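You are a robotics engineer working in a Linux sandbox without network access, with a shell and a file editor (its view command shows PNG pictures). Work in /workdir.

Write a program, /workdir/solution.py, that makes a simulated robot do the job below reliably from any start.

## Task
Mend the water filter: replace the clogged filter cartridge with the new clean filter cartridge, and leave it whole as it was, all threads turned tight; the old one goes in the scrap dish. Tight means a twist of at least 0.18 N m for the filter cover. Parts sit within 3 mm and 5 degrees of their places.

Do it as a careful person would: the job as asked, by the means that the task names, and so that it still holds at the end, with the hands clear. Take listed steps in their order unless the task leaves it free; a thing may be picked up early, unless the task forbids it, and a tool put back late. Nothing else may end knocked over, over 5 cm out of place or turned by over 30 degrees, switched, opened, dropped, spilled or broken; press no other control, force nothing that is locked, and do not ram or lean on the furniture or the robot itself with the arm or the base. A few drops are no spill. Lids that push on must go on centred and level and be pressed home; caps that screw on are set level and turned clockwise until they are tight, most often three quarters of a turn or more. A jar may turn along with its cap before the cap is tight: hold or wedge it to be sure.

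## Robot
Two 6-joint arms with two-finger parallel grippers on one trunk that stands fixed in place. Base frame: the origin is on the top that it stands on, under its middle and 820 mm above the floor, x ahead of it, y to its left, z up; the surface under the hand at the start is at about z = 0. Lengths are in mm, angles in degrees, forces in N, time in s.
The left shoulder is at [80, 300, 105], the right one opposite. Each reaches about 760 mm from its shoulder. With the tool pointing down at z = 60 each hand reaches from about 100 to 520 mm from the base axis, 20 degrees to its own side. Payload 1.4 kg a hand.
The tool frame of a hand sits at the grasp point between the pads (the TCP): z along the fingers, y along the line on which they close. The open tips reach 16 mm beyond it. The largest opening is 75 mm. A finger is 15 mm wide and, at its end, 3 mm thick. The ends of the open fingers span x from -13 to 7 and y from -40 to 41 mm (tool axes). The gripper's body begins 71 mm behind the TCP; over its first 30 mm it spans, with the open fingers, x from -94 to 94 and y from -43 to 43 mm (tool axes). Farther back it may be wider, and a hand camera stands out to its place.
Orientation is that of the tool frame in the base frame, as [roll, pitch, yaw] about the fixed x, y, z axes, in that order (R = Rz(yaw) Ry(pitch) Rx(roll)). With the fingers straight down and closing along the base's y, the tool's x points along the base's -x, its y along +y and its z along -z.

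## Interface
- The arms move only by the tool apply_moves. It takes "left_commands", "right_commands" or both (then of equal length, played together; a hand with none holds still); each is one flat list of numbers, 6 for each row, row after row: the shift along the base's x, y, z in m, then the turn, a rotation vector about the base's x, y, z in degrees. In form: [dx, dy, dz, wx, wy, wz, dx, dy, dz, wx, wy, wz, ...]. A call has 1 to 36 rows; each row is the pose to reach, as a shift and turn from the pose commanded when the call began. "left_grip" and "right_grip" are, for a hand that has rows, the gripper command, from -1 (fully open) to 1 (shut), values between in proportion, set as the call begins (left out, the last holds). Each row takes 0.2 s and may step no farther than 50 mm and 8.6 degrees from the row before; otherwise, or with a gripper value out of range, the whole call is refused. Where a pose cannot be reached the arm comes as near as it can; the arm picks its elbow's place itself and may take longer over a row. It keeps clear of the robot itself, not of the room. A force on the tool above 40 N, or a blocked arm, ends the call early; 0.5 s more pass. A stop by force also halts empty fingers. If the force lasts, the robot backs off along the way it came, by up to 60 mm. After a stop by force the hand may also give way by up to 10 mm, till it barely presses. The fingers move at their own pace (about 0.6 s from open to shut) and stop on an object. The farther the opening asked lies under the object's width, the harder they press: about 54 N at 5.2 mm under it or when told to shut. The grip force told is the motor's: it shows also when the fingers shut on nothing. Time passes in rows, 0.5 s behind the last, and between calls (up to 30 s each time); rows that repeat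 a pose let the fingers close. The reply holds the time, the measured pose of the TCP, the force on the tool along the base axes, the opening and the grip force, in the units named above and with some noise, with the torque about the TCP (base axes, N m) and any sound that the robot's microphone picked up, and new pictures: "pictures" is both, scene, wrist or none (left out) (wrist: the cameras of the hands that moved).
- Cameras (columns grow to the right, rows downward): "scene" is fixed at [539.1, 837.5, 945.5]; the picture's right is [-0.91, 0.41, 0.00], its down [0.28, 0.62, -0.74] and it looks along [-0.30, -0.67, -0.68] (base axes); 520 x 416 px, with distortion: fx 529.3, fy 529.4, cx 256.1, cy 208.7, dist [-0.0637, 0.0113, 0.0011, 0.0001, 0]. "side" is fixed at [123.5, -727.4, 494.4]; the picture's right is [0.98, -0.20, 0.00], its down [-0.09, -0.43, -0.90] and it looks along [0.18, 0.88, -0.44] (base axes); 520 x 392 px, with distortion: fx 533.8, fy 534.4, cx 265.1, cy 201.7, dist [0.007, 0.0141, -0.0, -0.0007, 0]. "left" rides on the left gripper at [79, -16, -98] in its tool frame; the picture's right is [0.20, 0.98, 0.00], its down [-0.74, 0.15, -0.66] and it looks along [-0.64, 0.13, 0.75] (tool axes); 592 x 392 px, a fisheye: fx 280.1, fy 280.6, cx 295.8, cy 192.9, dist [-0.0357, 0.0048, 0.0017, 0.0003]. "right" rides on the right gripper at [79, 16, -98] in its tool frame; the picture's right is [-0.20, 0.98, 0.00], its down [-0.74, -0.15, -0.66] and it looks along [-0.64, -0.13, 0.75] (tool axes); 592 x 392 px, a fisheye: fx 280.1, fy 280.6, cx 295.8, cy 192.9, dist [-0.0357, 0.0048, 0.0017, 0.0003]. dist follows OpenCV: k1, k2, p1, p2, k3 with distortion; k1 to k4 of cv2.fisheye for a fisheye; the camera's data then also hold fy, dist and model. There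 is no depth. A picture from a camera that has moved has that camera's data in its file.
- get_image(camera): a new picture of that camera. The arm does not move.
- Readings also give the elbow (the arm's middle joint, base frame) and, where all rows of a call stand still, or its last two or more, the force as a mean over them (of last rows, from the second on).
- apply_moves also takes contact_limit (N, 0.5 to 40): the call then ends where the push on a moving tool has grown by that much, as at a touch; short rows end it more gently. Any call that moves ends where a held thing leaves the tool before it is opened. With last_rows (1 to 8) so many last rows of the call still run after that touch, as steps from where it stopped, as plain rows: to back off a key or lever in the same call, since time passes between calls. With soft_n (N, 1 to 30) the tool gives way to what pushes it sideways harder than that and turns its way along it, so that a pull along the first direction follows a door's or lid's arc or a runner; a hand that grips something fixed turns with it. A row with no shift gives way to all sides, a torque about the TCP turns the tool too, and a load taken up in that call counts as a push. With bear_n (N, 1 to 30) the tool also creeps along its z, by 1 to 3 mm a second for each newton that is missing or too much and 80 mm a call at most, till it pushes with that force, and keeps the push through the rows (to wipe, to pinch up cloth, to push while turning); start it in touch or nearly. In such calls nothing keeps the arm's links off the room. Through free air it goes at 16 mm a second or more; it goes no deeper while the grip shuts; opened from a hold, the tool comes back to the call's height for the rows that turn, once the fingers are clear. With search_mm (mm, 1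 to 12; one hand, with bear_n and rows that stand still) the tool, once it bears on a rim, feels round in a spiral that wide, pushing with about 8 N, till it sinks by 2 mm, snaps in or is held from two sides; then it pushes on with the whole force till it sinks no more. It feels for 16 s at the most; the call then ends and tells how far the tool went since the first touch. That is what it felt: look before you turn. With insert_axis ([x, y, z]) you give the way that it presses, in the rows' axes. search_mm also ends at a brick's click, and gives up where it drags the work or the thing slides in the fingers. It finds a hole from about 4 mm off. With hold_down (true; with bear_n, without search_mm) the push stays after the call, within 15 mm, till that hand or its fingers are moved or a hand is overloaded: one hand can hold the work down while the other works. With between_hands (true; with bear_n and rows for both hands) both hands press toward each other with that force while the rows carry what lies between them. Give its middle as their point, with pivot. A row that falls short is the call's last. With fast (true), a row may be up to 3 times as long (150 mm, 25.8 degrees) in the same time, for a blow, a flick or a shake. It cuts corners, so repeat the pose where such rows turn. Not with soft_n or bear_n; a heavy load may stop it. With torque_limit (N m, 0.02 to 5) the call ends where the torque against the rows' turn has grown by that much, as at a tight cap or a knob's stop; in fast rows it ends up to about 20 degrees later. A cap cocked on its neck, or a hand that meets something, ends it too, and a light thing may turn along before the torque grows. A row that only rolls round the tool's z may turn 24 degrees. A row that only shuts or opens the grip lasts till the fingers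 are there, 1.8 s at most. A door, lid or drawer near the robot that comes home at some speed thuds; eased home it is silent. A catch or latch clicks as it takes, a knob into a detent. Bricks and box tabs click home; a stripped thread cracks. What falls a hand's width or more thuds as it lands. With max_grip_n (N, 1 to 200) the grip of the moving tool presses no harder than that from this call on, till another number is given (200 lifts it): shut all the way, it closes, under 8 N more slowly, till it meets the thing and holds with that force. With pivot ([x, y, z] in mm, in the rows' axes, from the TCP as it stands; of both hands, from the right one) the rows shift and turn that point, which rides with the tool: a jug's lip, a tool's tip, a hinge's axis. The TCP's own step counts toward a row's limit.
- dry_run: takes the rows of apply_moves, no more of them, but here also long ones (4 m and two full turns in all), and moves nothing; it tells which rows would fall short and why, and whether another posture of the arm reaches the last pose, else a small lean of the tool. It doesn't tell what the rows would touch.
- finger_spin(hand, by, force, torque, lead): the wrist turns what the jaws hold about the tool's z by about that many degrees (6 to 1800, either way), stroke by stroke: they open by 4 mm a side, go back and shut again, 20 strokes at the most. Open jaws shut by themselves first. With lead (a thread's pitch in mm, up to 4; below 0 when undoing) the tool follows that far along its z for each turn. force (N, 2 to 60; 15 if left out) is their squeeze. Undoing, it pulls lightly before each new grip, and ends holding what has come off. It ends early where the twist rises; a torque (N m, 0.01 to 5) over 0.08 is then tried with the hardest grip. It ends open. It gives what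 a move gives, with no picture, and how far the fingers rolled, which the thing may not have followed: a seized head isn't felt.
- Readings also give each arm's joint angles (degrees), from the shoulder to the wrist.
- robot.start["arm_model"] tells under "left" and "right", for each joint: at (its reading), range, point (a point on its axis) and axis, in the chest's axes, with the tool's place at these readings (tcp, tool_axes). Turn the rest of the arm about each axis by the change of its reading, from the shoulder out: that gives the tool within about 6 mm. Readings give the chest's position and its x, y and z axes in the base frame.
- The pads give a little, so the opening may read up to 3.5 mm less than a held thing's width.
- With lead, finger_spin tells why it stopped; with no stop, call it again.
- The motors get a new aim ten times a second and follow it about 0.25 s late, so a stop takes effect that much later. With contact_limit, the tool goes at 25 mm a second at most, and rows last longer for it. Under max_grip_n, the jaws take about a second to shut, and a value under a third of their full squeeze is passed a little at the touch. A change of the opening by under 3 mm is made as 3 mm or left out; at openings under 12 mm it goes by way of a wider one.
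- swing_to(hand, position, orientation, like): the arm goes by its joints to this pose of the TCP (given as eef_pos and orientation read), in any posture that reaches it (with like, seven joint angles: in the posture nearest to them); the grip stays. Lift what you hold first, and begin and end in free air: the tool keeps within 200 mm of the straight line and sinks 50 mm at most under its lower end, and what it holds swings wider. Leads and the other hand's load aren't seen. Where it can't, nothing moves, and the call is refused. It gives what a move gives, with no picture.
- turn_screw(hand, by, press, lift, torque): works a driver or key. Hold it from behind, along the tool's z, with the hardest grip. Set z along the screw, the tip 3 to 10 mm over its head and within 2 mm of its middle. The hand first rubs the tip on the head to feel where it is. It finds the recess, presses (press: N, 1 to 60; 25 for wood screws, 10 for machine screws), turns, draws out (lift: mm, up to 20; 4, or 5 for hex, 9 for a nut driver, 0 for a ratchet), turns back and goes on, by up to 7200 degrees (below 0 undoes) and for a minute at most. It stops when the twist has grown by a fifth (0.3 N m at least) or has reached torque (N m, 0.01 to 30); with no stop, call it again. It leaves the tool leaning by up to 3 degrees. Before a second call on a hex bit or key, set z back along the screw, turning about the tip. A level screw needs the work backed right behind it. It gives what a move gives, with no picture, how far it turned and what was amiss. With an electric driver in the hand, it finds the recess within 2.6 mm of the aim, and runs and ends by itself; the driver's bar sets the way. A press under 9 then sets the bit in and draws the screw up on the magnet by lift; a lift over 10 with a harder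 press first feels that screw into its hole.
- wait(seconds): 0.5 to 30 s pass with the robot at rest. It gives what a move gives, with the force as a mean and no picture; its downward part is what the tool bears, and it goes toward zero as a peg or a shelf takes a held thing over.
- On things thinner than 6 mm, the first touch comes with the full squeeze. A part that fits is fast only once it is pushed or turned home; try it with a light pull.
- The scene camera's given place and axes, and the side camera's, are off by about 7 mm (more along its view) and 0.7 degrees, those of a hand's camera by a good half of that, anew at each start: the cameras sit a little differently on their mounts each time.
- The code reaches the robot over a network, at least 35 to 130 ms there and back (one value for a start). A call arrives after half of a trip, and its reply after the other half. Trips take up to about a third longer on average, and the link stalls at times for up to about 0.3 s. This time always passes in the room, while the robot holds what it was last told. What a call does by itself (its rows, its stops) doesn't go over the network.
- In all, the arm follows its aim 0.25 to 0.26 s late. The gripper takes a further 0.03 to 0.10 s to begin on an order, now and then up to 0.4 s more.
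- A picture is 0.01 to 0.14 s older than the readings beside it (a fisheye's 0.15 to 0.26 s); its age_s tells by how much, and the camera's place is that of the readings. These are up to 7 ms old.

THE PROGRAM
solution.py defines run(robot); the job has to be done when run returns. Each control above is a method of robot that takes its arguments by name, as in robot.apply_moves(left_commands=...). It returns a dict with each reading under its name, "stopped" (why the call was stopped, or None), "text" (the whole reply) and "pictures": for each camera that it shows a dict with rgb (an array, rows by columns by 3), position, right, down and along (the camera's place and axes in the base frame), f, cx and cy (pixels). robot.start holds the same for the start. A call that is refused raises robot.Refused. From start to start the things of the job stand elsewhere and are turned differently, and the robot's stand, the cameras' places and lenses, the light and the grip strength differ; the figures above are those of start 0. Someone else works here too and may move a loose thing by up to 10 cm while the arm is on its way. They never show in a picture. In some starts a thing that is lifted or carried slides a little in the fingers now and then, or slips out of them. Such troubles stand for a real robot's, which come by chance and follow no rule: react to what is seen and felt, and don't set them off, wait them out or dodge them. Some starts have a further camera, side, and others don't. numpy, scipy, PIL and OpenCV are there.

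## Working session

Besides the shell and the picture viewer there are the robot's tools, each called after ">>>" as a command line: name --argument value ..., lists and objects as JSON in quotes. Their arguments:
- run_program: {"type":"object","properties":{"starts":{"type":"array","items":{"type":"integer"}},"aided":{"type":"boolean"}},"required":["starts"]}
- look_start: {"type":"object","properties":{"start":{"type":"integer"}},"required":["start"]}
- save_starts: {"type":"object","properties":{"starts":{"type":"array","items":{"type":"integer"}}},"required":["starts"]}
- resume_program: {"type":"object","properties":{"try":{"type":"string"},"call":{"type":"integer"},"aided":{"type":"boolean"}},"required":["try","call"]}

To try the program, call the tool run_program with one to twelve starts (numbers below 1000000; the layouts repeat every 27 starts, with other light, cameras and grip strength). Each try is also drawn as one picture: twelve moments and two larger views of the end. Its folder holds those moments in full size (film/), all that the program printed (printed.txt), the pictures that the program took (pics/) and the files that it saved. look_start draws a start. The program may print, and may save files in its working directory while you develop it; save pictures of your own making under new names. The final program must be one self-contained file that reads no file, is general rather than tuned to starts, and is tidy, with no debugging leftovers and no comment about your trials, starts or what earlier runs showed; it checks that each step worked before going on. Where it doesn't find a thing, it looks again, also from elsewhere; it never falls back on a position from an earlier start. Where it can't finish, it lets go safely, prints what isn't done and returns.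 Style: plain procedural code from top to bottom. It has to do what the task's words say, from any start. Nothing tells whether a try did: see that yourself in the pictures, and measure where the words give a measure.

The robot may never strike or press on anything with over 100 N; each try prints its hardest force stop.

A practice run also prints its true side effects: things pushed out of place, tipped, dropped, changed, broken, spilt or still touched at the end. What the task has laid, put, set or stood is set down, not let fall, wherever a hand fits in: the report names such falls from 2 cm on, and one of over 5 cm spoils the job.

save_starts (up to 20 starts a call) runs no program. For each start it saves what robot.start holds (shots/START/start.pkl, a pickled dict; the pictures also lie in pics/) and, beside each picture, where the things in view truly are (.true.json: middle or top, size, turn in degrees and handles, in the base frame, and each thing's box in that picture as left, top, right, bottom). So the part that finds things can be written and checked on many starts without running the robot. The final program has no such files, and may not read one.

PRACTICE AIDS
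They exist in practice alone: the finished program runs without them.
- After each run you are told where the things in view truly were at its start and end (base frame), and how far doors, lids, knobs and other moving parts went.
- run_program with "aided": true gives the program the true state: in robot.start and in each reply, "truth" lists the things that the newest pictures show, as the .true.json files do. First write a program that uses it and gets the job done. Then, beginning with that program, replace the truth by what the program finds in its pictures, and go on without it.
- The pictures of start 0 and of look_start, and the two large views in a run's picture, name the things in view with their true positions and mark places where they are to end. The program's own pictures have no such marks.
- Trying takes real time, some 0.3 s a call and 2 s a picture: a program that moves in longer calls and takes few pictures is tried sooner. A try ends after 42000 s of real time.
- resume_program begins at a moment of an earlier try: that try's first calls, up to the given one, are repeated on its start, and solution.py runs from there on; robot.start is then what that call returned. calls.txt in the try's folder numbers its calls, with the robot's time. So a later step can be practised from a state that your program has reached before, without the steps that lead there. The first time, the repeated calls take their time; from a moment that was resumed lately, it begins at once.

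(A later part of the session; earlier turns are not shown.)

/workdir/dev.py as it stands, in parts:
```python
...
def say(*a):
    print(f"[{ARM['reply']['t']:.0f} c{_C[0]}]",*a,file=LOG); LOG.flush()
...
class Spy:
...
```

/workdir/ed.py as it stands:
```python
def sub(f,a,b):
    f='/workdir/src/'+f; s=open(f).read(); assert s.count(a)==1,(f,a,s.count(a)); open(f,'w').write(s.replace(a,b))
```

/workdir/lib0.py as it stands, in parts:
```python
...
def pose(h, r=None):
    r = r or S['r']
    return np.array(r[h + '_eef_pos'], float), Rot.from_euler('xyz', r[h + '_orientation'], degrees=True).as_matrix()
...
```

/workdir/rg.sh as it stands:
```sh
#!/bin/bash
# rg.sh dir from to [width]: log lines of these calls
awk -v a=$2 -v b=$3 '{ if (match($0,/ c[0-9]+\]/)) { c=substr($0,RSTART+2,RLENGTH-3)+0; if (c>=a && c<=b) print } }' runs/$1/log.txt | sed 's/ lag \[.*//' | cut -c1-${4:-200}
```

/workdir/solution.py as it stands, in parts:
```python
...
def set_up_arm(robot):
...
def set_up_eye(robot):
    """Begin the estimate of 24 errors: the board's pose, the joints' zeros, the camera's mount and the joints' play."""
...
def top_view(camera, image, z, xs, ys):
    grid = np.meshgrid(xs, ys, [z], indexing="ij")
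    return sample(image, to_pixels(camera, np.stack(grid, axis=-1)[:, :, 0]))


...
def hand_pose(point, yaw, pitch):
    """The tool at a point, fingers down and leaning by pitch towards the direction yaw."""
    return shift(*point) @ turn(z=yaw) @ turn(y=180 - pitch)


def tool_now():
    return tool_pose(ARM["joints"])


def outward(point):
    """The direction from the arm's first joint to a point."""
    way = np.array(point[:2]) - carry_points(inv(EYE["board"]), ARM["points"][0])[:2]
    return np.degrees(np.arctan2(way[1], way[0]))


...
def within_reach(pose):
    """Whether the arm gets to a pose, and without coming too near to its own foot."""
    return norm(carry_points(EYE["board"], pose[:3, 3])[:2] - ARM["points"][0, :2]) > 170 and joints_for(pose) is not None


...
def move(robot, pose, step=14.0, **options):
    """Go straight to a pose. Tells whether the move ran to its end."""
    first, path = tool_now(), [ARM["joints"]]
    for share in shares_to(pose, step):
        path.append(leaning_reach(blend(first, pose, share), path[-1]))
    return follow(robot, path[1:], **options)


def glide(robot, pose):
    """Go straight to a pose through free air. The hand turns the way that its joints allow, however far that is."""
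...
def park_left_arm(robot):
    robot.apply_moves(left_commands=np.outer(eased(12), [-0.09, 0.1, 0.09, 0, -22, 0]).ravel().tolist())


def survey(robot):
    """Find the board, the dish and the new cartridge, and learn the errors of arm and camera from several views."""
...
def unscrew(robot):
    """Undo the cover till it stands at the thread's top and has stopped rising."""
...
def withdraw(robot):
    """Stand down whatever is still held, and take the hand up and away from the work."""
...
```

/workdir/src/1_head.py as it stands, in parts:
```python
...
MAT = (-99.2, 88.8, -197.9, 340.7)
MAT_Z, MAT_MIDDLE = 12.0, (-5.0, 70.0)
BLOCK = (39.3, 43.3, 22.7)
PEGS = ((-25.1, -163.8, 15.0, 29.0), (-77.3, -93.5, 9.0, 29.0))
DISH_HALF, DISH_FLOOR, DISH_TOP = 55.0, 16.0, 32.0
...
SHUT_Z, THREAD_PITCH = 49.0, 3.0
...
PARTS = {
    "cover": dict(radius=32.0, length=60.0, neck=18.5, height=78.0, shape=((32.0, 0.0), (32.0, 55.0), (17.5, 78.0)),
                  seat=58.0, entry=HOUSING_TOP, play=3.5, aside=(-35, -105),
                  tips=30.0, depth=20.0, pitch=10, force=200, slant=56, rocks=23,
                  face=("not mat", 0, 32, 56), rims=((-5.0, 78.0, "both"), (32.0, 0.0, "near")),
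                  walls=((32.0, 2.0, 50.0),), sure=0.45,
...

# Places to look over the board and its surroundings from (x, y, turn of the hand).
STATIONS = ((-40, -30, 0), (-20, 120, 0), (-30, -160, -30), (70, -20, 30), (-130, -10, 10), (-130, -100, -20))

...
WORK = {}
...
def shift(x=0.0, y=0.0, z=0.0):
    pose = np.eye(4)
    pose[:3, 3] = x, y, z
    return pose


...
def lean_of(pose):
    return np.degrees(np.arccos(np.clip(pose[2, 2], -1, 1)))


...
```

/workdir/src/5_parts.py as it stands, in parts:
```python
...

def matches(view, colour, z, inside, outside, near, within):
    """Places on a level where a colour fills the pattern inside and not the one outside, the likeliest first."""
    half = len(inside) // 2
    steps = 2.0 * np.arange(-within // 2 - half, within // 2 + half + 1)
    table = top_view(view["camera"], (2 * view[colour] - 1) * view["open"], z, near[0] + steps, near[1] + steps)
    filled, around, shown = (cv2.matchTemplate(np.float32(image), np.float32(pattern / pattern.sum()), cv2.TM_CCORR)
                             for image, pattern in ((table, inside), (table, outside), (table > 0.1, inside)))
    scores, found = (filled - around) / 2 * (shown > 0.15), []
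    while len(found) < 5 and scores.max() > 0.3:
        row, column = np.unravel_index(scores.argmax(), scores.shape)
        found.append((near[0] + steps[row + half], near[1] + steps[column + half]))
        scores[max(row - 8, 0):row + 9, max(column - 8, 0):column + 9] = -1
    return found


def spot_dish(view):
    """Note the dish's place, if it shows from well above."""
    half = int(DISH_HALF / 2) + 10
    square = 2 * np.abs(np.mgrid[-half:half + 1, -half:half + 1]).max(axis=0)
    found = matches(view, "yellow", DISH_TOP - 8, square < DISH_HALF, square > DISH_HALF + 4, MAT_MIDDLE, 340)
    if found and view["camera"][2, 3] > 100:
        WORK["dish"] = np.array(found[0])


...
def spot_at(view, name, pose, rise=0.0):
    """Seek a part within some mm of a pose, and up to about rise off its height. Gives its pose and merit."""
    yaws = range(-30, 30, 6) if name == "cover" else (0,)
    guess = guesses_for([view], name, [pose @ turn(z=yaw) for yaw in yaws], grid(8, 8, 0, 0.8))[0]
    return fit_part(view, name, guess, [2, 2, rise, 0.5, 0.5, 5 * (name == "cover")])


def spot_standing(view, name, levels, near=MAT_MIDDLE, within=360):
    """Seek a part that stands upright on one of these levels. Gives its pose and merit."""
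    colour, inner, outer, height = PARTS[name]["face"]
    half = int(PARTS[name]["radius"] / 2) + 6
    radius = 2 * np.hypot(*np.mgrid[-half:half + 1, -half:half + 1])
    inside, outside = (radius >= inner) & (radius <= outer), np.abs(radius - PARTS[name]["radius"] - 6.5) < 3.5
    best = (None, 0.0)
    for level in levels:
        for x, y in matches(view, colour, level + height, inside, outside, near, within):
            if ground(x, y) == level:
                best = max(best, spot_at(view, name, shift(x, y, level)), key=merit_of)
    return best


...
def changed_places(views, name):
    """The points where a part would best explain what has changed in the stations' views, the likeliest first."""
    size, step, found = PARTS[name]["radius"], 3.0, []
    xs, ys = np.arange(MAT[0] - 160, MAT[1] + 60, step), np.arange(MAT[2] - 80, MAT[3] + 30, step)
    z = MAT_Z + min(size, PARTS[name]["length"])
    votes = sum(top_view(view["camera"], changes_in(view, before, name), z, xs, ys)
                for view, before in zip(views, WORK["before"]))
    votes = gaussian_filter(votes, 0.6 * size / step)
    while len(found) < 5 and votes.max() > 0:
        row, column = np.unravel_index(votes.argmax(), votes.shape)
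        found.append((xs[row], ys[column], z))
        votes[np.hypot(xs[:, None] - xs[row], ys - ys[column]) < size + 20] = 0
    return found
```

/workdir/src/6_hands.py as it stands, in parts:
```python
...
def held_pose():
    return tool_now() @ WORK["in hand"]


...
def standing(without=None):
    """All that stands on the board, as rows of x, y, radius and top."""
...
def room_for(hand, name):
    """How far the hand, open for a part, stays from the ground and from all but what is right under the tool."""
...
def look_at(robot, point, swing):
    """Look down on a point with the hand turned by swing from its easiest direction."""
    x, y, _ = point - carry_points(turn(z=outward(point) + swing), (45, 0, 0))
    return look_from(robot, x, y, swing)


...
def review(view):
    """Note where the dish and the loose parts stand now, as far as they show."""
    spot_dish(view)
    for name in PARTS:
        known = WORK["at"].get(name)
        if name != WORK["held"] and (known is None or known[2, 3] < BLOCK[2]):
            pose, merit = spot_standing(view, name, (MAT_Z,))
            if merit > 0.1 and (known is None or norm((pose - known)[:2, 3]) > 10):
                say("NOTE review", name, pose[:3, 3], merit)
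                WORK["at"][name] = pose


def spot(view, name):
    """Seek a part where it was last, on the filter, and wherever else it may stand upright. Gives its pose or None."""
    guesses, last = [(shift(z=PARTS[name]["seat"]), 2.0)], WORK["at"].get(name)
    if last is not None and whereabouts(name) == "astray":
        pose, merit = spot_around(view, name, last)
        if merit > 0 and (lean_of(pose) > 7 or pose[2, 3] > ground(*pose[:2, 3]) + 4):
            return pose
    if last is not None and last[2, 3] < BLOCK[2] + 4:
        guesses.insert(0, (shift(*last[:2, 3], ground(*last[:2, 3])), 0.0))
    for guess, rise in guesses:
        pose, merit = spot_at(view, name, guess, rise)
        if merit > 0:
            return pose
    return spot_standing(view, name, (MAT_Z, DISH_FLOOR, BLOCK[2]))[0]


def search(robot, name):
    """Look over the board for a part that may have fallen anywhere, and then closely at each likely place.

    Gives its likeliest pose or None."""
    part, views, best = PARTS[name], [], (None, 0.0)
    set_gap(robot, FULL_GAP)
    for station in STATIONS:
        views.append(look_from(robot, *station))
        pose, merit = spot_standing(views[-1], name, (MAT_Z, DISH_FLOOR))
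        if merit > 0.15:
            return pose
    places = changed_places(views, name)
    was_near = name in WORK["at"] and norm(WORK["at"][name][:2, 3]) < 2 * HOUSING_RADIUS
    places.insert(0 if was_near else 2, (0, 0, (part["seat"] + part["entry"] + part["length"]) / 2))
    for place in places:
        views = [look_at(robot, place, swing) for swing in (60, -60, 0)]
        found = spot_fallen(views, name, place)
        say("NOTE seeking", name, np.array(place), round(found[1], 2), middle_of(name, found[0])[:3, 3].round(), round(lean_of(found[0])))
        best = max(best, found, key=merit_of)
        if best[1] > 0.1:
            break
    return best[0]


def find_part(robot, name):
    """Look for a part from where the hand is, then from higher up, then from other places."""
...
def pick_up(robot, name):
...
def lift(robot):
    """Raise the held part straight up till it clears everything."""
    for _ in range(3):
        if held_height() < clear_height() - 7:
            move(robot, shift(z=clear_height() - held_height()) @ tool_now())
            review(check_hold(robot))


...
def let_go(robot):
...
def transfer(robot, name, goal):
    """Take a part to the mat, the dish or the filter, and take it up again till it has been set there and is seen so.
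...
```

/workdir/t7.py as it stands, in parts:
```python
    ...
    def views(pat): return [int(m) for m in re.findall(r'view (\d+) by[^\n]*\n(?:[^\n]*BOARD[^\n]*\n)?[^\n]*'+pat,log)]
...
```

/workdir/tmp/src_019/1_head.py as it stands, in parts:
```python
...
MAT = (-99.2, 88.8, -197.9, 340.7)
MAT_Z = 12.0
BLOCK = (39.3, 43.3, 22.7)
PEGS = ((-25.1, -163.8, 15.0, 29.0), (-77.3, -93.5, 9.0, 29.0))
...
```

```bash
cd /workdir && python3 - <<'E'
from ed import sub
sub('5_parts.py','''    best = (None, 0.0)
    for level in levels:''','''    best = (None, 0.1)
    for level in levels:''')
sub('5_parts.py','''                best = max(best, spot_at(view, name, shift(x, y, level)), key=merit_of)
    return best
''','''                best = max(best, spot_at(view, name, shift(x, y, level)), key=merit_of)
    return best[0]
''')
sub('5_parts.py','''def spot_standing(view, name, levels, near=MAT_MIDDLE, within=360):
    """Seek a part that stands upright on one of these levels. Gives its pose and merit."""''','''def spot_standing(view, name, levels):
    """Seek a part that stands upright on one of these levels. Gives its pose or None."""''')
sub('5_parts.py','inside, outside, near, within):\n            if ground','inside, outside):\n            if ground')
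sub('5_parts.py','def matches(view, colour, z, inside, outside, near, within):','def matches(view, colour, z, inside, outside):')
sub('5_parts.py','''    steps = 2.0 * np.arange(-within // 2 - half, within // 2 + half + 1)
    table = top_view(view["camera"], (2 * view[colour] - 1) * view["open"], z, near[0] + steps, near[1] + steps)
''','''    xs, ys = (np.arange(low - 2 * half, high + 2 * half, 2.0) for low, high in SURROUNDINGS)
    table = top_view(view["camera"], (2 * view[colour] - 1) * view["open"], z, xs, ys)
''')
sub('5_parts.py','(near[0] + steps[row + half], near[1] + steps[column + half])','(xs[row + half], ys[column + half])')
sub('5_parts.py',', MAT_MIDDLE, 340)',')')
sub('5_parts.py','np.arange(MAT[0] - 160, MAT[1] + 60, step), np.arange(MAT[2] - 80, MAT[3] + 30, step)','(np.arange(low, high, step) for low, high in SURROUNDINGS)')
sub('1_head.py','MAT_Z, MAT_MIDDLE = 12.0, (-5.0, 70.0)\n','MAT_Z = 12.0\n')
sub('1_head.py','''# Places to look over the board and its surroundings from (x, y, turn of the hand).
''','''# The span in x and in y over which things are sought, and places to look over it from (x, y, turn of the hand).
SURROUNDINGS = ((-260, 160), (-280, 400))
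''')
sub('6_hands.py','''            pose, merit = spot_standing(view, name, (MAT_Z,))
            if merit > 0.1 and (known''','''            pose = spot_standing(view, name, (MAT_Z,))
            if pose is not None and (known''')
sub('6_hands.py','name, pose[:3, 3], merit)','name, pose[:3, 3])')
sub('6_hands.py','BLOCK[2]))[0]','BLOCK[2]))')
sub('6_hands.py','''        pose, merit = spot_standing(views[-1], name, (MAT_Z, DISH_FLOOR))
        if merit > 0.15:
''','''        pose = spot_standing(views[-1], name, (MAT_Z, DISH_FLOOR))
        if pose is not None and spot_at(look_at(robot, pose[:3, 3], 0), name, pose)[1] > 0:
''')
E
cat > drill.py <<'E'
# practice only: topples the parts on purpose, then has the program fetch them
import os, random, re, traceback
_m=re.search(r'start(\d+)',os.getcwd()); _seed=int(_m.group(1)); _rng=random.Random(_seed)
def topple(robot,name):
    pick_up(robot,name); lift(robot)
    for _ in range(500):
        if PARTS[name]['neck']:
            p=np.array([_rng.uniform(-60,40),_rng.choice([_rng.uniform(90,170),_rng.uniform(-130,-90),_rng.uniform(-130,-90)]),MAT_Z+_rng.uniform(72,110)]); pitch=_rng.choice([48,-42]) if name!='old cartridge' else -15
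        else:
            a=_rng.uniform(0,6.28); d=np.array([np.cos(a),np.sin(a)]); p=np.r_[d/np.abs(d).max()*(np.array(BLOCK[:2])+_rng.uniform(.1,.5)*PARTS[name]['radius']),125]; pitch=5
            if _rng.random()<0.4: p=np.r_[d*_rng.uniform(3,15),150]
        P=hand_pose(p,outward(p)+_rng.uniform(-100,100),pitch)
        if within_reach(P) and within_reach(shift(z=20)@P) and room_for(P,name)>(25 if PARTS[name]['neck'] else 0) and (not PARTS[name]['neck'] or (norm(standing()[:,:2]-(P@WORK['in hand'])[:2,3],axis=1)-standing()[:,2]).min()>40): break
    glide(robot,shift(z=max(0,tool_now()[2,3]-p[2]))@P); move(robot,P); say('CHAOS drop',name,held_pose()[:3,3],lean_of(held_pose())); WORK['at'][name]=shift(*held_pose()[:2,3],MAT_Z); let_go(robot); robot.wait(seconds=2)
def drill(robot,name,k):
    for _ in range(k):
        try: topple(robot,name)
        except Slipped: say('SLIPPED in topple'); let_go(robot)
        find_part(robot,name); say('FOUND',name,WORK['at'][name][:3,3],round(lean_of(WORK['at'][name]))); transfer(robot,name,'mat')
def run(robot):
    robot=Spy(robot); set_up_arm(robot); set_up_eye(robot)
    inside = {name: shift(z=PARTS[name]["seat"]) for name in ("old cartridge", "strainer", "gasket")}
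    WORK.clear(); WORK.update({"held": None, "in hand": np.eye(4), "at": dict(inside, cover=shift(z=SHUT_Z)), "before": []})
    park_left_arm(robot); survey(robot); unscrew(robot)
    for name,k in (('cover',3),('new cartridge',2),('gasket',2),('strainer',2),('old cartridge',2)):
        try: drill(robot,name,k)
        except Trouble as e:
            say('FAILED',name,repr(e),traceback.format_exc()[-900:]); withdraw(robot)
E
cat > ds.sh <<'E'
#!/bin/bash
for d in runs/$1_start*; do echo "== $d"; python3 - $d <<'P'
import sys,re
key={'cover':'cover','gasket':'gasket','strainer':'strainer','old cartridge':'clogged','new cartridge':'clean'}; T={}
for l in open(sys.argv[1]+'/log.txt'):
    if '] view' in l:
        for n,k in key.items():
            m=re.search(k+r':(\[[^]]*\]t\w+)',l)
            if m: T[n]=m[1]
    elif re.search('CHAOS|MOVED|FOUND|FAILED|SLIPPED|no grip|STOPPED|rests off|not in|TIGHT|seeking',l) and 'torque' not in l:
        n=[n for n in key if n in l and re.search('MOVED|FOUND|FAILED|no grip',l)]
        print(re.sub(r' +',' ',re.sub(r'(\d\.\d\d)\d+',r'\1',l.strip()))[:100].replace('NOTE ',''),*['TRUE '+T.get(x,'?') for x in n[:1]])
P
done
E
./build.sh dev.py drill.py; python3 -m pyflakes solution.py | grep -v "imported\|redefinition"
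```

```text
python3.13: No module named pyflakes
```

>>> run_program --starts '[42,43]' --aided true

```text
start 42: the program ran to its end; ended at 1677 s after 877 calls; force stops 0; side effects: none; picture: runs/033_start42/film.png
truly, at the start (base frame, mm): clean filter cartridge middle [370.0, -144.0, 50.0], turned -87.0 degrees; filter cover middle [314.0, -39.0, 88.0], turned -87.0 degrees; filter scrap top [257.0, 231.0, 16.0], turned -87.0 degrees; roller heater switch middle [445.0, 316.0, 28.0], turned to -0.0 degrees (shut 0.0, open 50.0); rechargeable cell middle [407.0, -358.0, 8.0], turned -67.0 degrees; curling wand switch middle [302.0, -363.0, 44.0], turned to -0.0 degrees (shut 0.0, open 50.0); wax heat dial middle [426.0, 165.0, 40.0], turned to 0.0 degrees (shut 0.0, open 140.0); roller heater lid middle [511.0, 394.0, 102.0], turned to -0.0 degrees (shut 0.0, open 95.0); hair dryer switch middle [337.0, 433.0, 48.0], turned to -0.0 degrees (shut 0.0, open 50.0); roller heater middle [511.0, 394.0, 35.0], turned -87.0 degrees; hair dryer middle [321.0, 399.0, 36.0], turned -87.0 degrees; sprung minus contact middle [532.0, -361.0, 24.0], slid to -0.0 (shut 0.0, open 4.0); scrap dish middle [257.0, 231.0, 22.0], turned -87.0 degrees; curling wand cord middle [562.0, -265.0, 49.0]; wax warmer middle [514.0, 169.0, 38.0], turned -87.0 degrees; curling wand middle [312.0, -462.0, 18.0], turned -87.0 degrees
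truly, at the end (base frame, mm): clean filter cartridge middle [362.0, -161.0, 50.0], turned -151.0 degrees; mesh strainer middle [431.0, -21.0, 5.0], turned -71.0 degrees; filter gasket middle [358.0, -50.0, 23.0], turned -80.0 degrees; filter cover middle [122.0, 120.0, 35.0], turned -139.0 degrees; clogged filter cartridge middle [313.0, -39.0, 68.0], turned -84.0 degrees; filter scrap top [257.0, 230.0, 16.0], turned -87.0 degrees; hair dryer switch middle [337.0, 433.0, 48.0], turned to -0.0 degrees (shut 0.0, open 50.0); hair dryer middle [321.0, 399.0, 36.0], turned -87.0 degrees; hot roller middle [341.0, 490.0, 30.0], turned 93.0 degrees; roller heater lid middle [511.0, 394.0, 102.0], turned to -0.0 degrees (shut 0.0, open 95.0); roller heater switch middle [445.0, 316.0, 28.0], turned to -0.0 degrees (shut 0.0, open 50.0); scrap dish middle [257.0, 230.0, 22.0], turned -87.0 degrees; roller heater middle [511.0, 394.0, 35.0], turned -87.0 degrees; cleaner start button middle [410.0, 584.0, 25.0], slid to -0.0 (shut 0.0, open 3.0); water filter work board middle [306.0, 33.0, 15.0], turned -87.0 degrees; wax heat dial middle [426.0, 165.0, 40.0], turned to 0.0 degrees (shut 0.0, open 140.0)
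truly, parts that move: roller heater switch turns from 0 (shut) to 50 (open) degrees: -0 at the start, -0 to -0 on the way, -0 at the end; curling wand switch turns from 0 (shut) to 50 (open) degrees: -0 at the start, -0 to -0 on the way, -0 at the end; wax heat dial turns from 0 (shut) to 140 (open) degrees: 0 at the start, 0 to 0 on the way, 0 at the end; roller heater lid turns from 0 (shut) to 95 (open) degrees: -0 at the start, -0 to -0 on the way, -0 at the end; hair dryer switch turns from 0 (shut) to 50 (open) degrees: -0 at the start, -0 to -0 on the way, -0 at the end; sprung minus contact slides from 0 (shut) to 4 (open) mm: -0 at the start, -0 to -0 on the way, -0 at the end; lavender oil bottle pump slides from 0 (shut) to 14 (open) mm: -0 at the start, -0 to -0 on the way, -0 at the end; cleaner start button slides from 0 (shut) to 3 (open) mm: -0 at the start, -0 to -0 on the way, -0 at the end

start 43: the program ran to its end; ended at 2055 s after 1063 calls; force stops 0; side effects: filter spent was dropped, not set down; picture: runs/033_start43/film.png
truly, at the start (base frame, mm): clean filter cartridge middle [344.0, -207.0, 50.0], turned -96.0 degrees; filter cover middle [306.0, -94.0, 88.0], turned -96.0 degrees; filter scrap top [293.0, 181.0, 16.0], turned -96.0 degrees; hair dryer switch middle [404.0, 368.0, 48.0], turned to -0.0 degrees (shut 0.0, open 50.0); hair dryer middle [383.0, 337.0, 36.0], turned -96.0 degrees; roller heater switch middle [492.0, 235.0, 28.0], turned to -0.0 degrees (shut 0.0, open 50.0); curling wand cord middle [514.0, -358.0, 49.0]; hot roller middle [418.0, 424.0, 30.0], turned 84.0 degrees; toothbrush charger middle [529.0, -312.0, 17.0], turned -96.0 degrees; roller heater lid middle [570.0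, 302.0, 102.0], turned to -0.0 degrees (shut 0.0, open 95.0); nail lamp button middle [537.0, -188.0, 109.0], slid to -0.0 (shut 0.0, open 3.0); scrap dish middle [293.0, 181.0, 22.0], turned -96.0 degrees; rechargeable cell middle [346.0, -425.0, 8.0], turned -76.0 degrees; roller heater middle [570.0, 302.0, 35.0], turned -96.0 degrees; sprung minus contact middle [469.0, -447.0, 24.0], slid to -0.0 (shut 0.0, open 4.0); battery charger middle [482.0, -448.0, 14.0], turned -96.0 degrees
truly, at the end (base frame, mm): clean filter cartridge middle [335.0, -213.0, 50.0], turned 85.0 degrees; mesh strainer middle [297.0, -13.0, 21.0], turned 84.0 degrees; filter gasket middle [310.0, -23.0, 15.0], turned -87.0 degrees; filter cover middle [442.0, 12.0, 32.0], turned 43.0 degrees; clogged filter cartridge middle [250.0, -189.0, 33.0], turned -40.0 degrees; filter scrap top [296.0, 185.0, 16.0], turned -97.0 degrees; hair dryer middle [383.0, 337.0, 36.0], turned -96.0 degrees; hair dryer switch middle [404.0, 368.0, 48.0], turned to -0.0 degrees (shut 0.0, open 50.0); curling wand switch middle [242.0, -412.0, 44.0], turned to -0.0 degrees (shut 0.0, open 50.0); hot roller middle [418.0, 424.0, 30.0], turned 84.0 degrees; rechargeable cell middle [346.0, -425.0, 8.0], turned -76.0 degrees; curling wand middle [236.0, -512.0, 18.0], turned -96.0 degrees; water filter housing middle [306.0, -94.0, 38.0], turned -93.0 degrees; scrap dish middle [296.0, 185.0, 22.0], turned -97.0 degrees; cleaner start button middle [501.0, 505.0, 25.0], slid to -0.0 (shut 0.0, open 3.0); roller heater lid middle [570.0, 302.0, 102.0], turned to -0.0 degrees (shut 0.0, open 95.0)
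truly, parts that move: hair dryer switch turns from 0 (shut) to 50 (open) degrees: -0 at the start, -0 to -0 on the way, -0 at the end; roller heater switch turns from 0 (shut) to 50 (open) degrees: -0 at the start, -0 to -0 on the way, -0 at the end; roller heater lid turns from 0 (shut) to 95 (open) degrees: -0 at the start, -0 to -0 on the way, -0 at the end; nail lamp button slides from 0 (shut) to 3 (open) mm: -0 at the start, -0 to -0 on the way, -0 at the end; sprung minus contact slides from 0 (shut) to 4 (open) mm: -0 at the start, -0 to -0 on the way, -0 at the end; curling wand switch turns from 0 (shut) to 50 (open) degrees: -0 at the start, -0 to -0 on the way, -0 at the end; cleaner start button slides from 0 (shut) to 3 (open) mm: -0 at the start, -0 to -0 on the way, -0 at the end; ultrasonic cleaner lid turns from 0 (shut) to 100 (open) degrees: -0 at the start, -0 to -0 on the way, -0 at the end
The cover could not be stood on a free place.
The old cartridge could not be stood on a free place.
```

```bash
cd /workdir; ./ds.sh 033
```

```text
== runs/033_start42
[277 c138] CHAOS drop cover [ 33.02 102.44 68.82] 36.88
[340 c176] seeking cover [-191. 194. 44.] -1.0 [-184. 174. 39.] 114
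[380 c185] seeking cover [-173. 125. 44.] -0.01 [-179. 157. 44.] 52
[419 c194] seeking cover [ 0. 0. 91.] -0.14 [-14. -12. 76.] 127
[454 c203] seeking cover [-203. 245. 44.] -1.0 [-214. 237. 43.] 58
[491 c212] seeking cover [-224. 137. 44.] -1.0 [-186. 157. 44.] 50
[529 c221] seeking cover [-143. 170. 44.] -1.0 [-162. 181. 39.] 113
[529 c221] FAILED cover Trouble('the cover is not to be found') Traceback (most recent call last): TRUE [122, 120, 35]t123
find_part(robot,name); say('FOUND',name,WORK['at'][name][:3,3],round(lean_of(WORK['at'][name]))); tr
[607 c256] CHAOS drop new cartridge [ 5.47 -91.81 53.07] 42.47
[670 c296] seeking new cartridge [-194. 203. 33.] -1.69 [-195. 187. 35.] 128
[700 c305] seeking new cartridge [-164. 122. 33.] -1.0 [-188. 149. 46.] 165
[733 c314] seeking new cartridge [ 0. 0. 77.] -1.17 [-9. 1. 74.] 159
[762 c323] seeking new cartridge [ -41. -100. 33.] 0.3 [ -48. -107. 33.] 89
[762 c323] FOUND new cartridge [-23.87 -88.64 33. ] 89 TRUE [267, -152, 33]t90
[838 c365] MOVED new cartridge mat [ 37.71 -119.53 12. ] 1 TRUE [360, -156, 50]t0
[875 c390] CHAOS drop new cartridge [ 53.85 -99.57 68.15] 42.36
[936 c428] seeking new cartridge [-191. 200. 33.] -1.0 [-181. 183. 35.] 127
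[964 c437] seeking new cartridge [-164. 125. 33.] -1.69 [-171. 154. 49.] 129
[994 c446] seeking new cartridge [ 0. 0. 77.] -1.21 [-3. -1. 63.] 161
[1022 c455] seeking new cartridge [ 13. -154. 33.] 0.28 [ 25. -144. 33.] 90
[1022 c455] FOUND new cartridge [ 42.26 -119.39 33. ] 90 TRUE [343, -187, 33]t90
[1086 c493] MOVED new cartridge astray [ 44.48 -94.83 32.99] 89 TRUE [332, -149, 33]t90
[1135 c527] rests off [ 38.03 -122.86 9.99] 12.0
[1141 c533] MOVED new cartridge mat [ 41.35 -125.09 12. ] 0 TRUE [362, -161, 50]t0
[1184 c564] CHAOS drop gasket [ 39.81 -15.94 97.46] 3.47
[1241 c602] seeking gasket [ 0. 0. 105.] -2.57 [ -6. -3. 102.] 60
[1263 c611] seeking gasket [-197. 212. 17.] -2.55 [-193. 213. 33.] 47
[1283 c620] seeking gasket [-167. 131. 17.] -2.57 [-177. 164. 32.] 57
[1298 c629] seeking gasket [-197. 245. 17.] -2.6 [-210. 215. 27.] 59
[1317 c638] seeking gasket [-164. 203. 17.] -2.57 [-177. 173. 25.] 73
[1337 c647] seeking gasket [-170. 164. 17.] -2.57 [-187. 174. 36.] 53
[1337 c647] FAILED gasket Trouble('the gasket is not to be found') Traceback (most recent call last) TRUE [358, -53, 23]t48
find_part(robot,name); say('FOUND',name,WORK['at'][name][:3,3],round(lean_of(WORK['at'][name]))); tr
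[1382 c674] CHAOS drop strainer [ 48.02 -9.49 106.65] 0.40
[1443 c714] seeking strainer [ 0. 0. 102.5] -0.6 [ 7. -25. 97.] 27
[1465 c723] seeking strainer [-194. 218. 21.] -0.22 [-179. 190. 42.] 50
[1489 c732] seeking strainer [-167. 137. 21.] -0.21 [-178. 170. 34.] 72
[1506 c741] seeking strainer [-197. 260. 21.] -0.47 [-200. 220. 18.] 43
[1529 c750] seeking strainer [-164. 188. 21.] -0.26 [-173. 169. 40.] 42
[1552 c759] seeking strainer [-206. 152. 21.] -0.13 [-191. 180. 37.] 45
[1552 c759] FAILED strainer Trouble('the strainer is not to be found') Traceback (most recent call l TRUE [431, -21, 5]t0
find_part(robot,name); say('FOUND',name,WORK['at'][name][:3,3],round(lean_of(WORK['at'][name]))); tr
[1599 c799] no grip old cartridge 56.1 [-243.39 139.62 70.46] TRUE [313, -39, 68]t0
[1616 c816] no grip old cartridge 56.1 [-243.57 139.76 70.63] TRUE [313, -39, 68]t0
[1633 c833] no grip old cartridge 56.1 [-243.59 139.97 70.75] TRUE [313, -39, 68]t0
[1649 c850] no grip old cartridge 56.1 [-243.76 139.97 70.91] TRUE [313, -39, 68]t0
[1666 c867] no grip old cartridge 56.1 [-243.55 140.03 70.83] TRUE [313, -39, 68]t0
[1670 c871] FAILED old cartridge Trouble('the old cartridge could not be gripped') Traceback (most r TRUE [313, -39, 68]t0
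== runs/033_start43
[267 c138] CHAOS drop cover [ 4.83 165.61 41.01] 37.76
[333 c178] seeking cover [-131. 200. 44.] -1.0 [-111. 185. 52.] 122
[372 c187] seeking cover [-131. 146. 44.] 0.29 [-130. 166. 48.] 179
[372 c187] FOUND cover [-130.34 166. 78.21] 179 TRUE [194, 82, 39]t180
[466 c228] seeking cover [-131. 200. 44.] -1.0 [-126. 164. 49.] 175
[504 c237] seeking cover [-131. 146. 44.] 0.26 [-128. 159. 49.] 176
[589 c278] seeking cover [-131. 203. 44.] -0.04 [-113. 197. 40.] 121
[628 c287] seeking cover [-131. 149. 44.] 0.31 [-130. 164. 49.] 177
[714 c326] seeking cover [-131. 203. 44.] -0.03 [-120. 196. 41.] 124
[757 c335] seeking cover [-131. 149. 44.] 0.24 [-130. 165. 48.] 179
[844 c383] MOVED cover astray [-54.7 137.21 43.99] 89 TRUE [301, 29, 44]t90
[887 c411] FAILED cover Trouble('there is no room for the cover') "solution.py", line 1517, in run TRUE [305, 28, 160]t86
find_part(robot,name); say('FOUND',name,WORK['at'][name][:3,3],round(lean_of(WORK['at'][name]))); tr
[947 c438] CHAOS drop new cartridge [ 26.4 -92.22 67.89] 43.73
[1005 c476] seeking new cartridge [157. 131. 33.] -1.69 [141. 121. 33.] 120
[1037 c485] seeking new cartridge [115. 125. 33.] -1.0 [131. 122. 41.] 147
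[1066 c494] seeking new cartridge [ 0. 0. 77.] -1.21 [-4. 4. 69.] 162
[1094 c503] seeking new cartridge [ -20. -115. 33.] 0.34 [ -19. -114. 33.] 89
[1094 c503] FOUND new cartridge [ 8.42 -101.14 33. ] 89 TRUE [269, -208, 33]t90
[1152 c535] MOVED new cartridge mat [ 48.47 -125.63 12. ] 1 TRUE [341, -224, 50]t0
[1182 c556] CHAOS drop new cartridge [ 64.49 -120.3 68.01] 43.28
[1242 c594] seeking new cartridge [157. 131. 33.] -1.7 [141. 122. 33.] 120
[1272 c603] seeking new cartridge [115. 128. 33.] -1.0 [115. 131. 33.] 120
[1300 c612] seeking new cartridge [ 0. 0. 77.] -1.07 [-3. 5. 65.] 162
[1327 c621] seeking new cartridge [ -5. -97. 33.] 0.3 [ 19. -104. 33.] 90
[1327 c621] FOUND new cartridge [ 46.9 -114.18 33. ] 90 TRUE [307, -195, 33]t90
[1383 c653] MOVED new cartridge mat [ 40.42 -114.36 12. ] 1 TRUE [335, -213, 50]t0
[1411 c674] CHAOS drop gasket [ -5.65 1.51 131.94] 0.62
[1414 c678] FOUND gasket [ -6.94 0.97 102.21] 0 TRUE [300, -93, 103]t44
[1494 c729] no grip gasket 6.2 [-0.67 -0.29 1.06] TRUE [300, -93, 103]t44
[1549 c772] MOVED gasket mat [-75.55 56.44 12. ] 0 TRUE [237, -30, 15]t0
[1593 c801] CHAOS drop gasket [ -4.68 45.87 103.44] 18.39
[1598 c807] FOUND gasket [-4.73 71.02 12. ] 0 TRUE [310, -23, 15]t180
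[1598 c807] FAILED gasket Trouble('the gasket is out of reach') Traceback (most recent call last): TRUE [310, -23, 15]t180
find_part(robot,name); say('FOUND',name,WORK['at'][name][:3,3],round(lean_of(WORK['at'][name]))); tr
[1635 c833] CHAOS drop strainer [-41.82 52.29 102.67] 0.84
[1640 c839] FOUND strainer [-40.52 51.27 19.77] 22 TRUE [271, -38, 24]t22
[1687 c873] MOVED strainer mat [ 53.14 190.43 12. ] 0 TRUE [380, 89, 17]t0
[1726 c901] CHAOS drop strainer [ -3.07 9.23 129.24] 17.54
[1763 c928] FOUND strainer [-16.23 83.18 12. ] 0 TRUE [297, -13, 21]t168
[1763 c928] FAILED strainer Trouble('the strainer is out of reach') Traceback (most recent call last TRUE [297, -13, 21]t168
find_part(robot,name); say('FOUND',name,WORK['at'][name][:3,3],round(lean_of(WORK['at'][name]))); tr
[1805 c957] CHAOS drop old cartridge [ -78.89 -146.87 49.94] 47.68
[1863 c995] seeking old cartridge [157. 131. 33.] -1.0 [150. 102. 37.] 39
[1895 c1004] seeking old cartridge [-41. -94. 33.] 0.07 [ -52. -108. 34.] 91
[1926 c1013] seeking old cartridge [ 0. 0. 77.] -0.11 [ 5. 8. 52.] 33
[1952 c1022] seeking old cartridge [115. 125. 33.] -1.0 [131. 90. 37.] 35
[1982 c1031] seeking old cartridge [142. 92. 33.] -1.0 [114. 89. 38.] 140
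[2010 c1040] seeking old cartridge [100. 86. 33.] -1.0 [114. 95. 35.] 128
[2010 c1040] FOUND old cartridge [ -68.63 -133.01 34.36] 91 TRUE [249, -189, 33]t90
[2045 c1057] FAILED old cartridge Trouble('there is no room for the old cartridge') n.py", line 1517 TRUE [249, -189, 132]t88
find_part(robot,name); say('FOUND',name,WORK['at'][name][:3,3],round(lean_of(WORK['at'][name]))); tr
```

```bash
cd /workdir && ./rg.sh 033_start42 748 800 170 | sed 's/gap [0-9.]* .*//' | cut -c1-175 | head -40; grep -c "TXT" runs/033_start4?/log.txt; grep TXT runs/033_start42/log.txt | cut -c1-220 | head
```

```text
[1529 c749]   follow 12 free d [ -4.  -4.   4.  -2. -10. -59.] e [-0.07 -0.25  2.29 -2.01 -1.28 -0.62] mm [-2.5  2.2 -7.8]
[1529 c750] view 169 by look_from tool [-177.   146.5  162.1] 
[1529 c750] NOTE seeking strainer [-164.  188.   21.] -0.26 [-173.  169.   40.] 42
[1543 c752]   follow 13 free d [ -1.  -4.   5.   5.  -9. -58.] e [ 0.28  0.83  0.52  0.21 -0.41 -0.11] mm [-3.2 -0.8 -7.8]
[1543 c753] view 170 by look_from tool [-174.3  122.6  162.5] 
[1543 c753] BOARD True (np.int64(47), 95)
[1550 c755]   follow 24 free d [  9.   0.  -2.   1.  21. 117.] e [ 0.19 -0.85  2.73 -2.78 -0.66  0.09] mm [-3.3  2.8 -5.7]
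[1550 c756] view 171 by look_from tool [-251.1  139.   164. ] 
[1550 c757] TXT apply_moves right hand out of reach, approached as far as the arm can: row 4 (row 4: the arm would meet the robot's body; short by 5.0 mm and 6.0 degrees)
[1552 c758]   follow 12 free d [ -5.  -7.   9.  -7.  -9. -58.] e [ 3.68  5.57 -5.25  3.28  6.94 49.73] mm [-36.1  27.3 -10.7]
[1552 c759] view 172 by look_from tool [-246.8  136.3  158.3] 
[1552 c759] NOTE seeking strainer [-206.  152.   21.] -0.13 [-191.  180.   37.] 45
[1552 c759] FAILED strainer Trouble('the strainer is not to be found') Traceback (most recent call last):
[1566 c763]   follow 5 free d [0. 0. 0. 0. 0. 0.] e [0. 0. 0. 0. 0. 0.] mm [0. 0. 0.]
[1566 c764] TXT apply_moves right hand out of reach, approached as far as the arm can: row 1 (row 1: the arm would meet the robot's body; short by 13.0 mm and 2.0 degrees
[1568 c765]   follow 30 free d [-87. -45.  38.   2. -10. -62.] e [ 86.83  45.23 -37.93  -2.03   9.62  61.74] mm [-200.   387.   -34.4]
[1568 c766] TXT apply_moves right hand out of reach, approached as far as the arm can: row 1 (row 1: the arm would meet the robot's body; short by 11.0 mm and 2.0 degrees
[1570 c767]   follow 21 free d [-43. -28.  42. -40.  -7. -51.] e [ 43.03  28.42 -42.24  39.8    7.44  51.32] mm [-261.2  129.6   11.2]
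[1570 c768] TXT apply_moves right hand out of reach, approached as far as the arm can: row 1 (row 1: the arm would meet the robot's body; short by 11.0 mm and 2.0 degrees
[1572 c769]   follow 21 free d [-43. -28.  46. -43.  -7. -51.] e [ 42.98  28.35 -45.79  43.42   7.42  51.28] mm [-261.1  129.3   27. ]
[1574 c772] view 173 by find_part tool [-248.1  136.5  158.9] 
[1574 c772] spot old cartridge -> [-2.2  1.1 30.6]r[ 0. -0. -0.]
[1574 c773] TXT apply_moves right hand out of reach, approached as far as the arm can: row 1 (row 1: the arm would meet the robot's body; short by 11.0 mm and 2.0 degrees
[1576 c774]   follow 21 free d [-43. -29.  42. -40.  -8. -51.] e [ 42.83  28.6  -42.34  39.52   7.57  51.31] mm [-259.1  129.8   11.1]
[1576 c775] TXT apply_moves right hand out of reach, approached as far as the arm can: row 1 (row 1: the arm would meet the robot's body; short by 10.0 mm and 2.0 degrees
[1578 c776]   follow 21 free d [-43. -29.  46. -43.  -8. -51.] e [ 42.79  28.54 -45.9   43.14   7.54  51.27] mm [-259.   129.6   27. ]
[1580 c779] view 174 by find_part tool [-248.4  137.6  159.1] 
[1580 c779] spot old cartridge -> [-1.9  1.1 30.5]r[ 0. -0. -0.]
[1580 c780] TXT apply_moves right hand out of reach, approached as far as the arm can: row 1 (row 1: the arm would meet the robot's body; short by 10.0 mm and 2.0 degrees
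[1583 c781]   follow 21 free d [-43. -29.  42. -40.  -8. -51.] e [ 42.93  28.59 -42.39  39.62   7.61  51.4 ] mm [-259.6  130.1   11.4]
[1583 c782] TXT apply_moves right hand out of reach, approached as far as the arm can: row 1 (row 1: the arm would meet the robot's body; short by 11.0 mm and 2.0 degrees
[1585 c783]   follow 21 free d [-43. -29.  46. -43.  -8. -51.] e [ 42.87  28.52 -45.94  43.24   7.58  51.35] mm [-259.4  129.8   27.3]
[1587 c786] view 175 by find_part tool [-248.3  137.9  159.4] 
[1587 c786] spot old cartridge -> [-2.8  1.7 31. ]r[ 0. -0. -0.]
[1587 c787] TXT apply_moves right hand out of reach, approached as far as the arm can: row 1 (row 1: the arm would meet the robot's body; short by 11.0 mm and 2.0 degrees
[1589 c788]   follow 21 free d [-43. -29.  42. -40.  -8. -51.] e [ 42.86  28.72 -42.44  39.58   7.69  51.5 ] mm [-258.9  130.1   10.9]
[1589 c789] TXT apply_moves right hand out of reach, approached as far as the arm can: row 1 (row 1: the arm would meet the robot's body; short by 10.0 mm and 2.0 degrees
[1591 c790]   follow 21 free d [-43. -29.  46. -43.  -8. -51.] e [ 42.81  28.66 -45.99  43.2    7.66  51.46] mm [-258.8  129.8   26.8]
[1593 c793] view 176 by find_part tool [-248.4  138.6  159.4] 
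[1593 c793] spot old cartridge -> [-2.3  1.6 30.9]r[ 0. -0. -0.]
runs/033_start42/log.txt:48
runs/033_start43/log.txt:3
[0 c1] TXT apply_moves left joints allow a turn about the tool's z of: [100.0, -150.0]
[449 c198] TXT apply_moves right hand out of reach, approached as far as the arm can: row 5 (row 5: the arm would meet the other arm; short by 11.0 mm and 3.0 degrees)
[452 c201] TXT apply_moves right hand out of reach, approached as far as the arm can: row 1 (row 1: the arm would meet the other arm; short by 10.0 mm and 3.0 degrees)
[483 c207] TXT apply_moves right hand out of reach, approached as far as the arm can: row 17 (row 17: the arm would meet the robot's body; short by 4.0 mm and 6.0 degrees)
[1292 c624] TXT apply_moves right hand out of reach, approached as far as the arm can: row 8 (row 8: the arm would meet the other arm; short by 9.0 mm and 3.0 degrees)
[1296 c627] TXT apply_moves right hand out of reach, approached as far as the arm can: row 1 (row 1: the arm would meet the other arm; short by 11.0 mm and 4.0 degrees)
[1457 c718] TXT apply_moves right hand out of reach, approached as far as the arm can: row 12 (row 12: the arm would meet the other arm; short by 5.0 mm and 2.0 degrees)
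[1501 c736] TXT apply_moves right hand out of reach, approached as far as the arm can: row 1 (row 1: the arm would meet the other arm; short by 8.0 mm and 4.0 degrees)
[1504 c739] TXT apply_moves right hand out of reach, approached as far as the arm can: row 1 (row 1: the arm would meet the other arm; short by 13.0 mm and 4.0 degrees)
[1550 c757] TXT apply_moves right hand out of reach, approached as far as the arm can: row 4 (row 4: the arm would meet the robot's body; short by 5.0 mm and 6.0 degrees)
```

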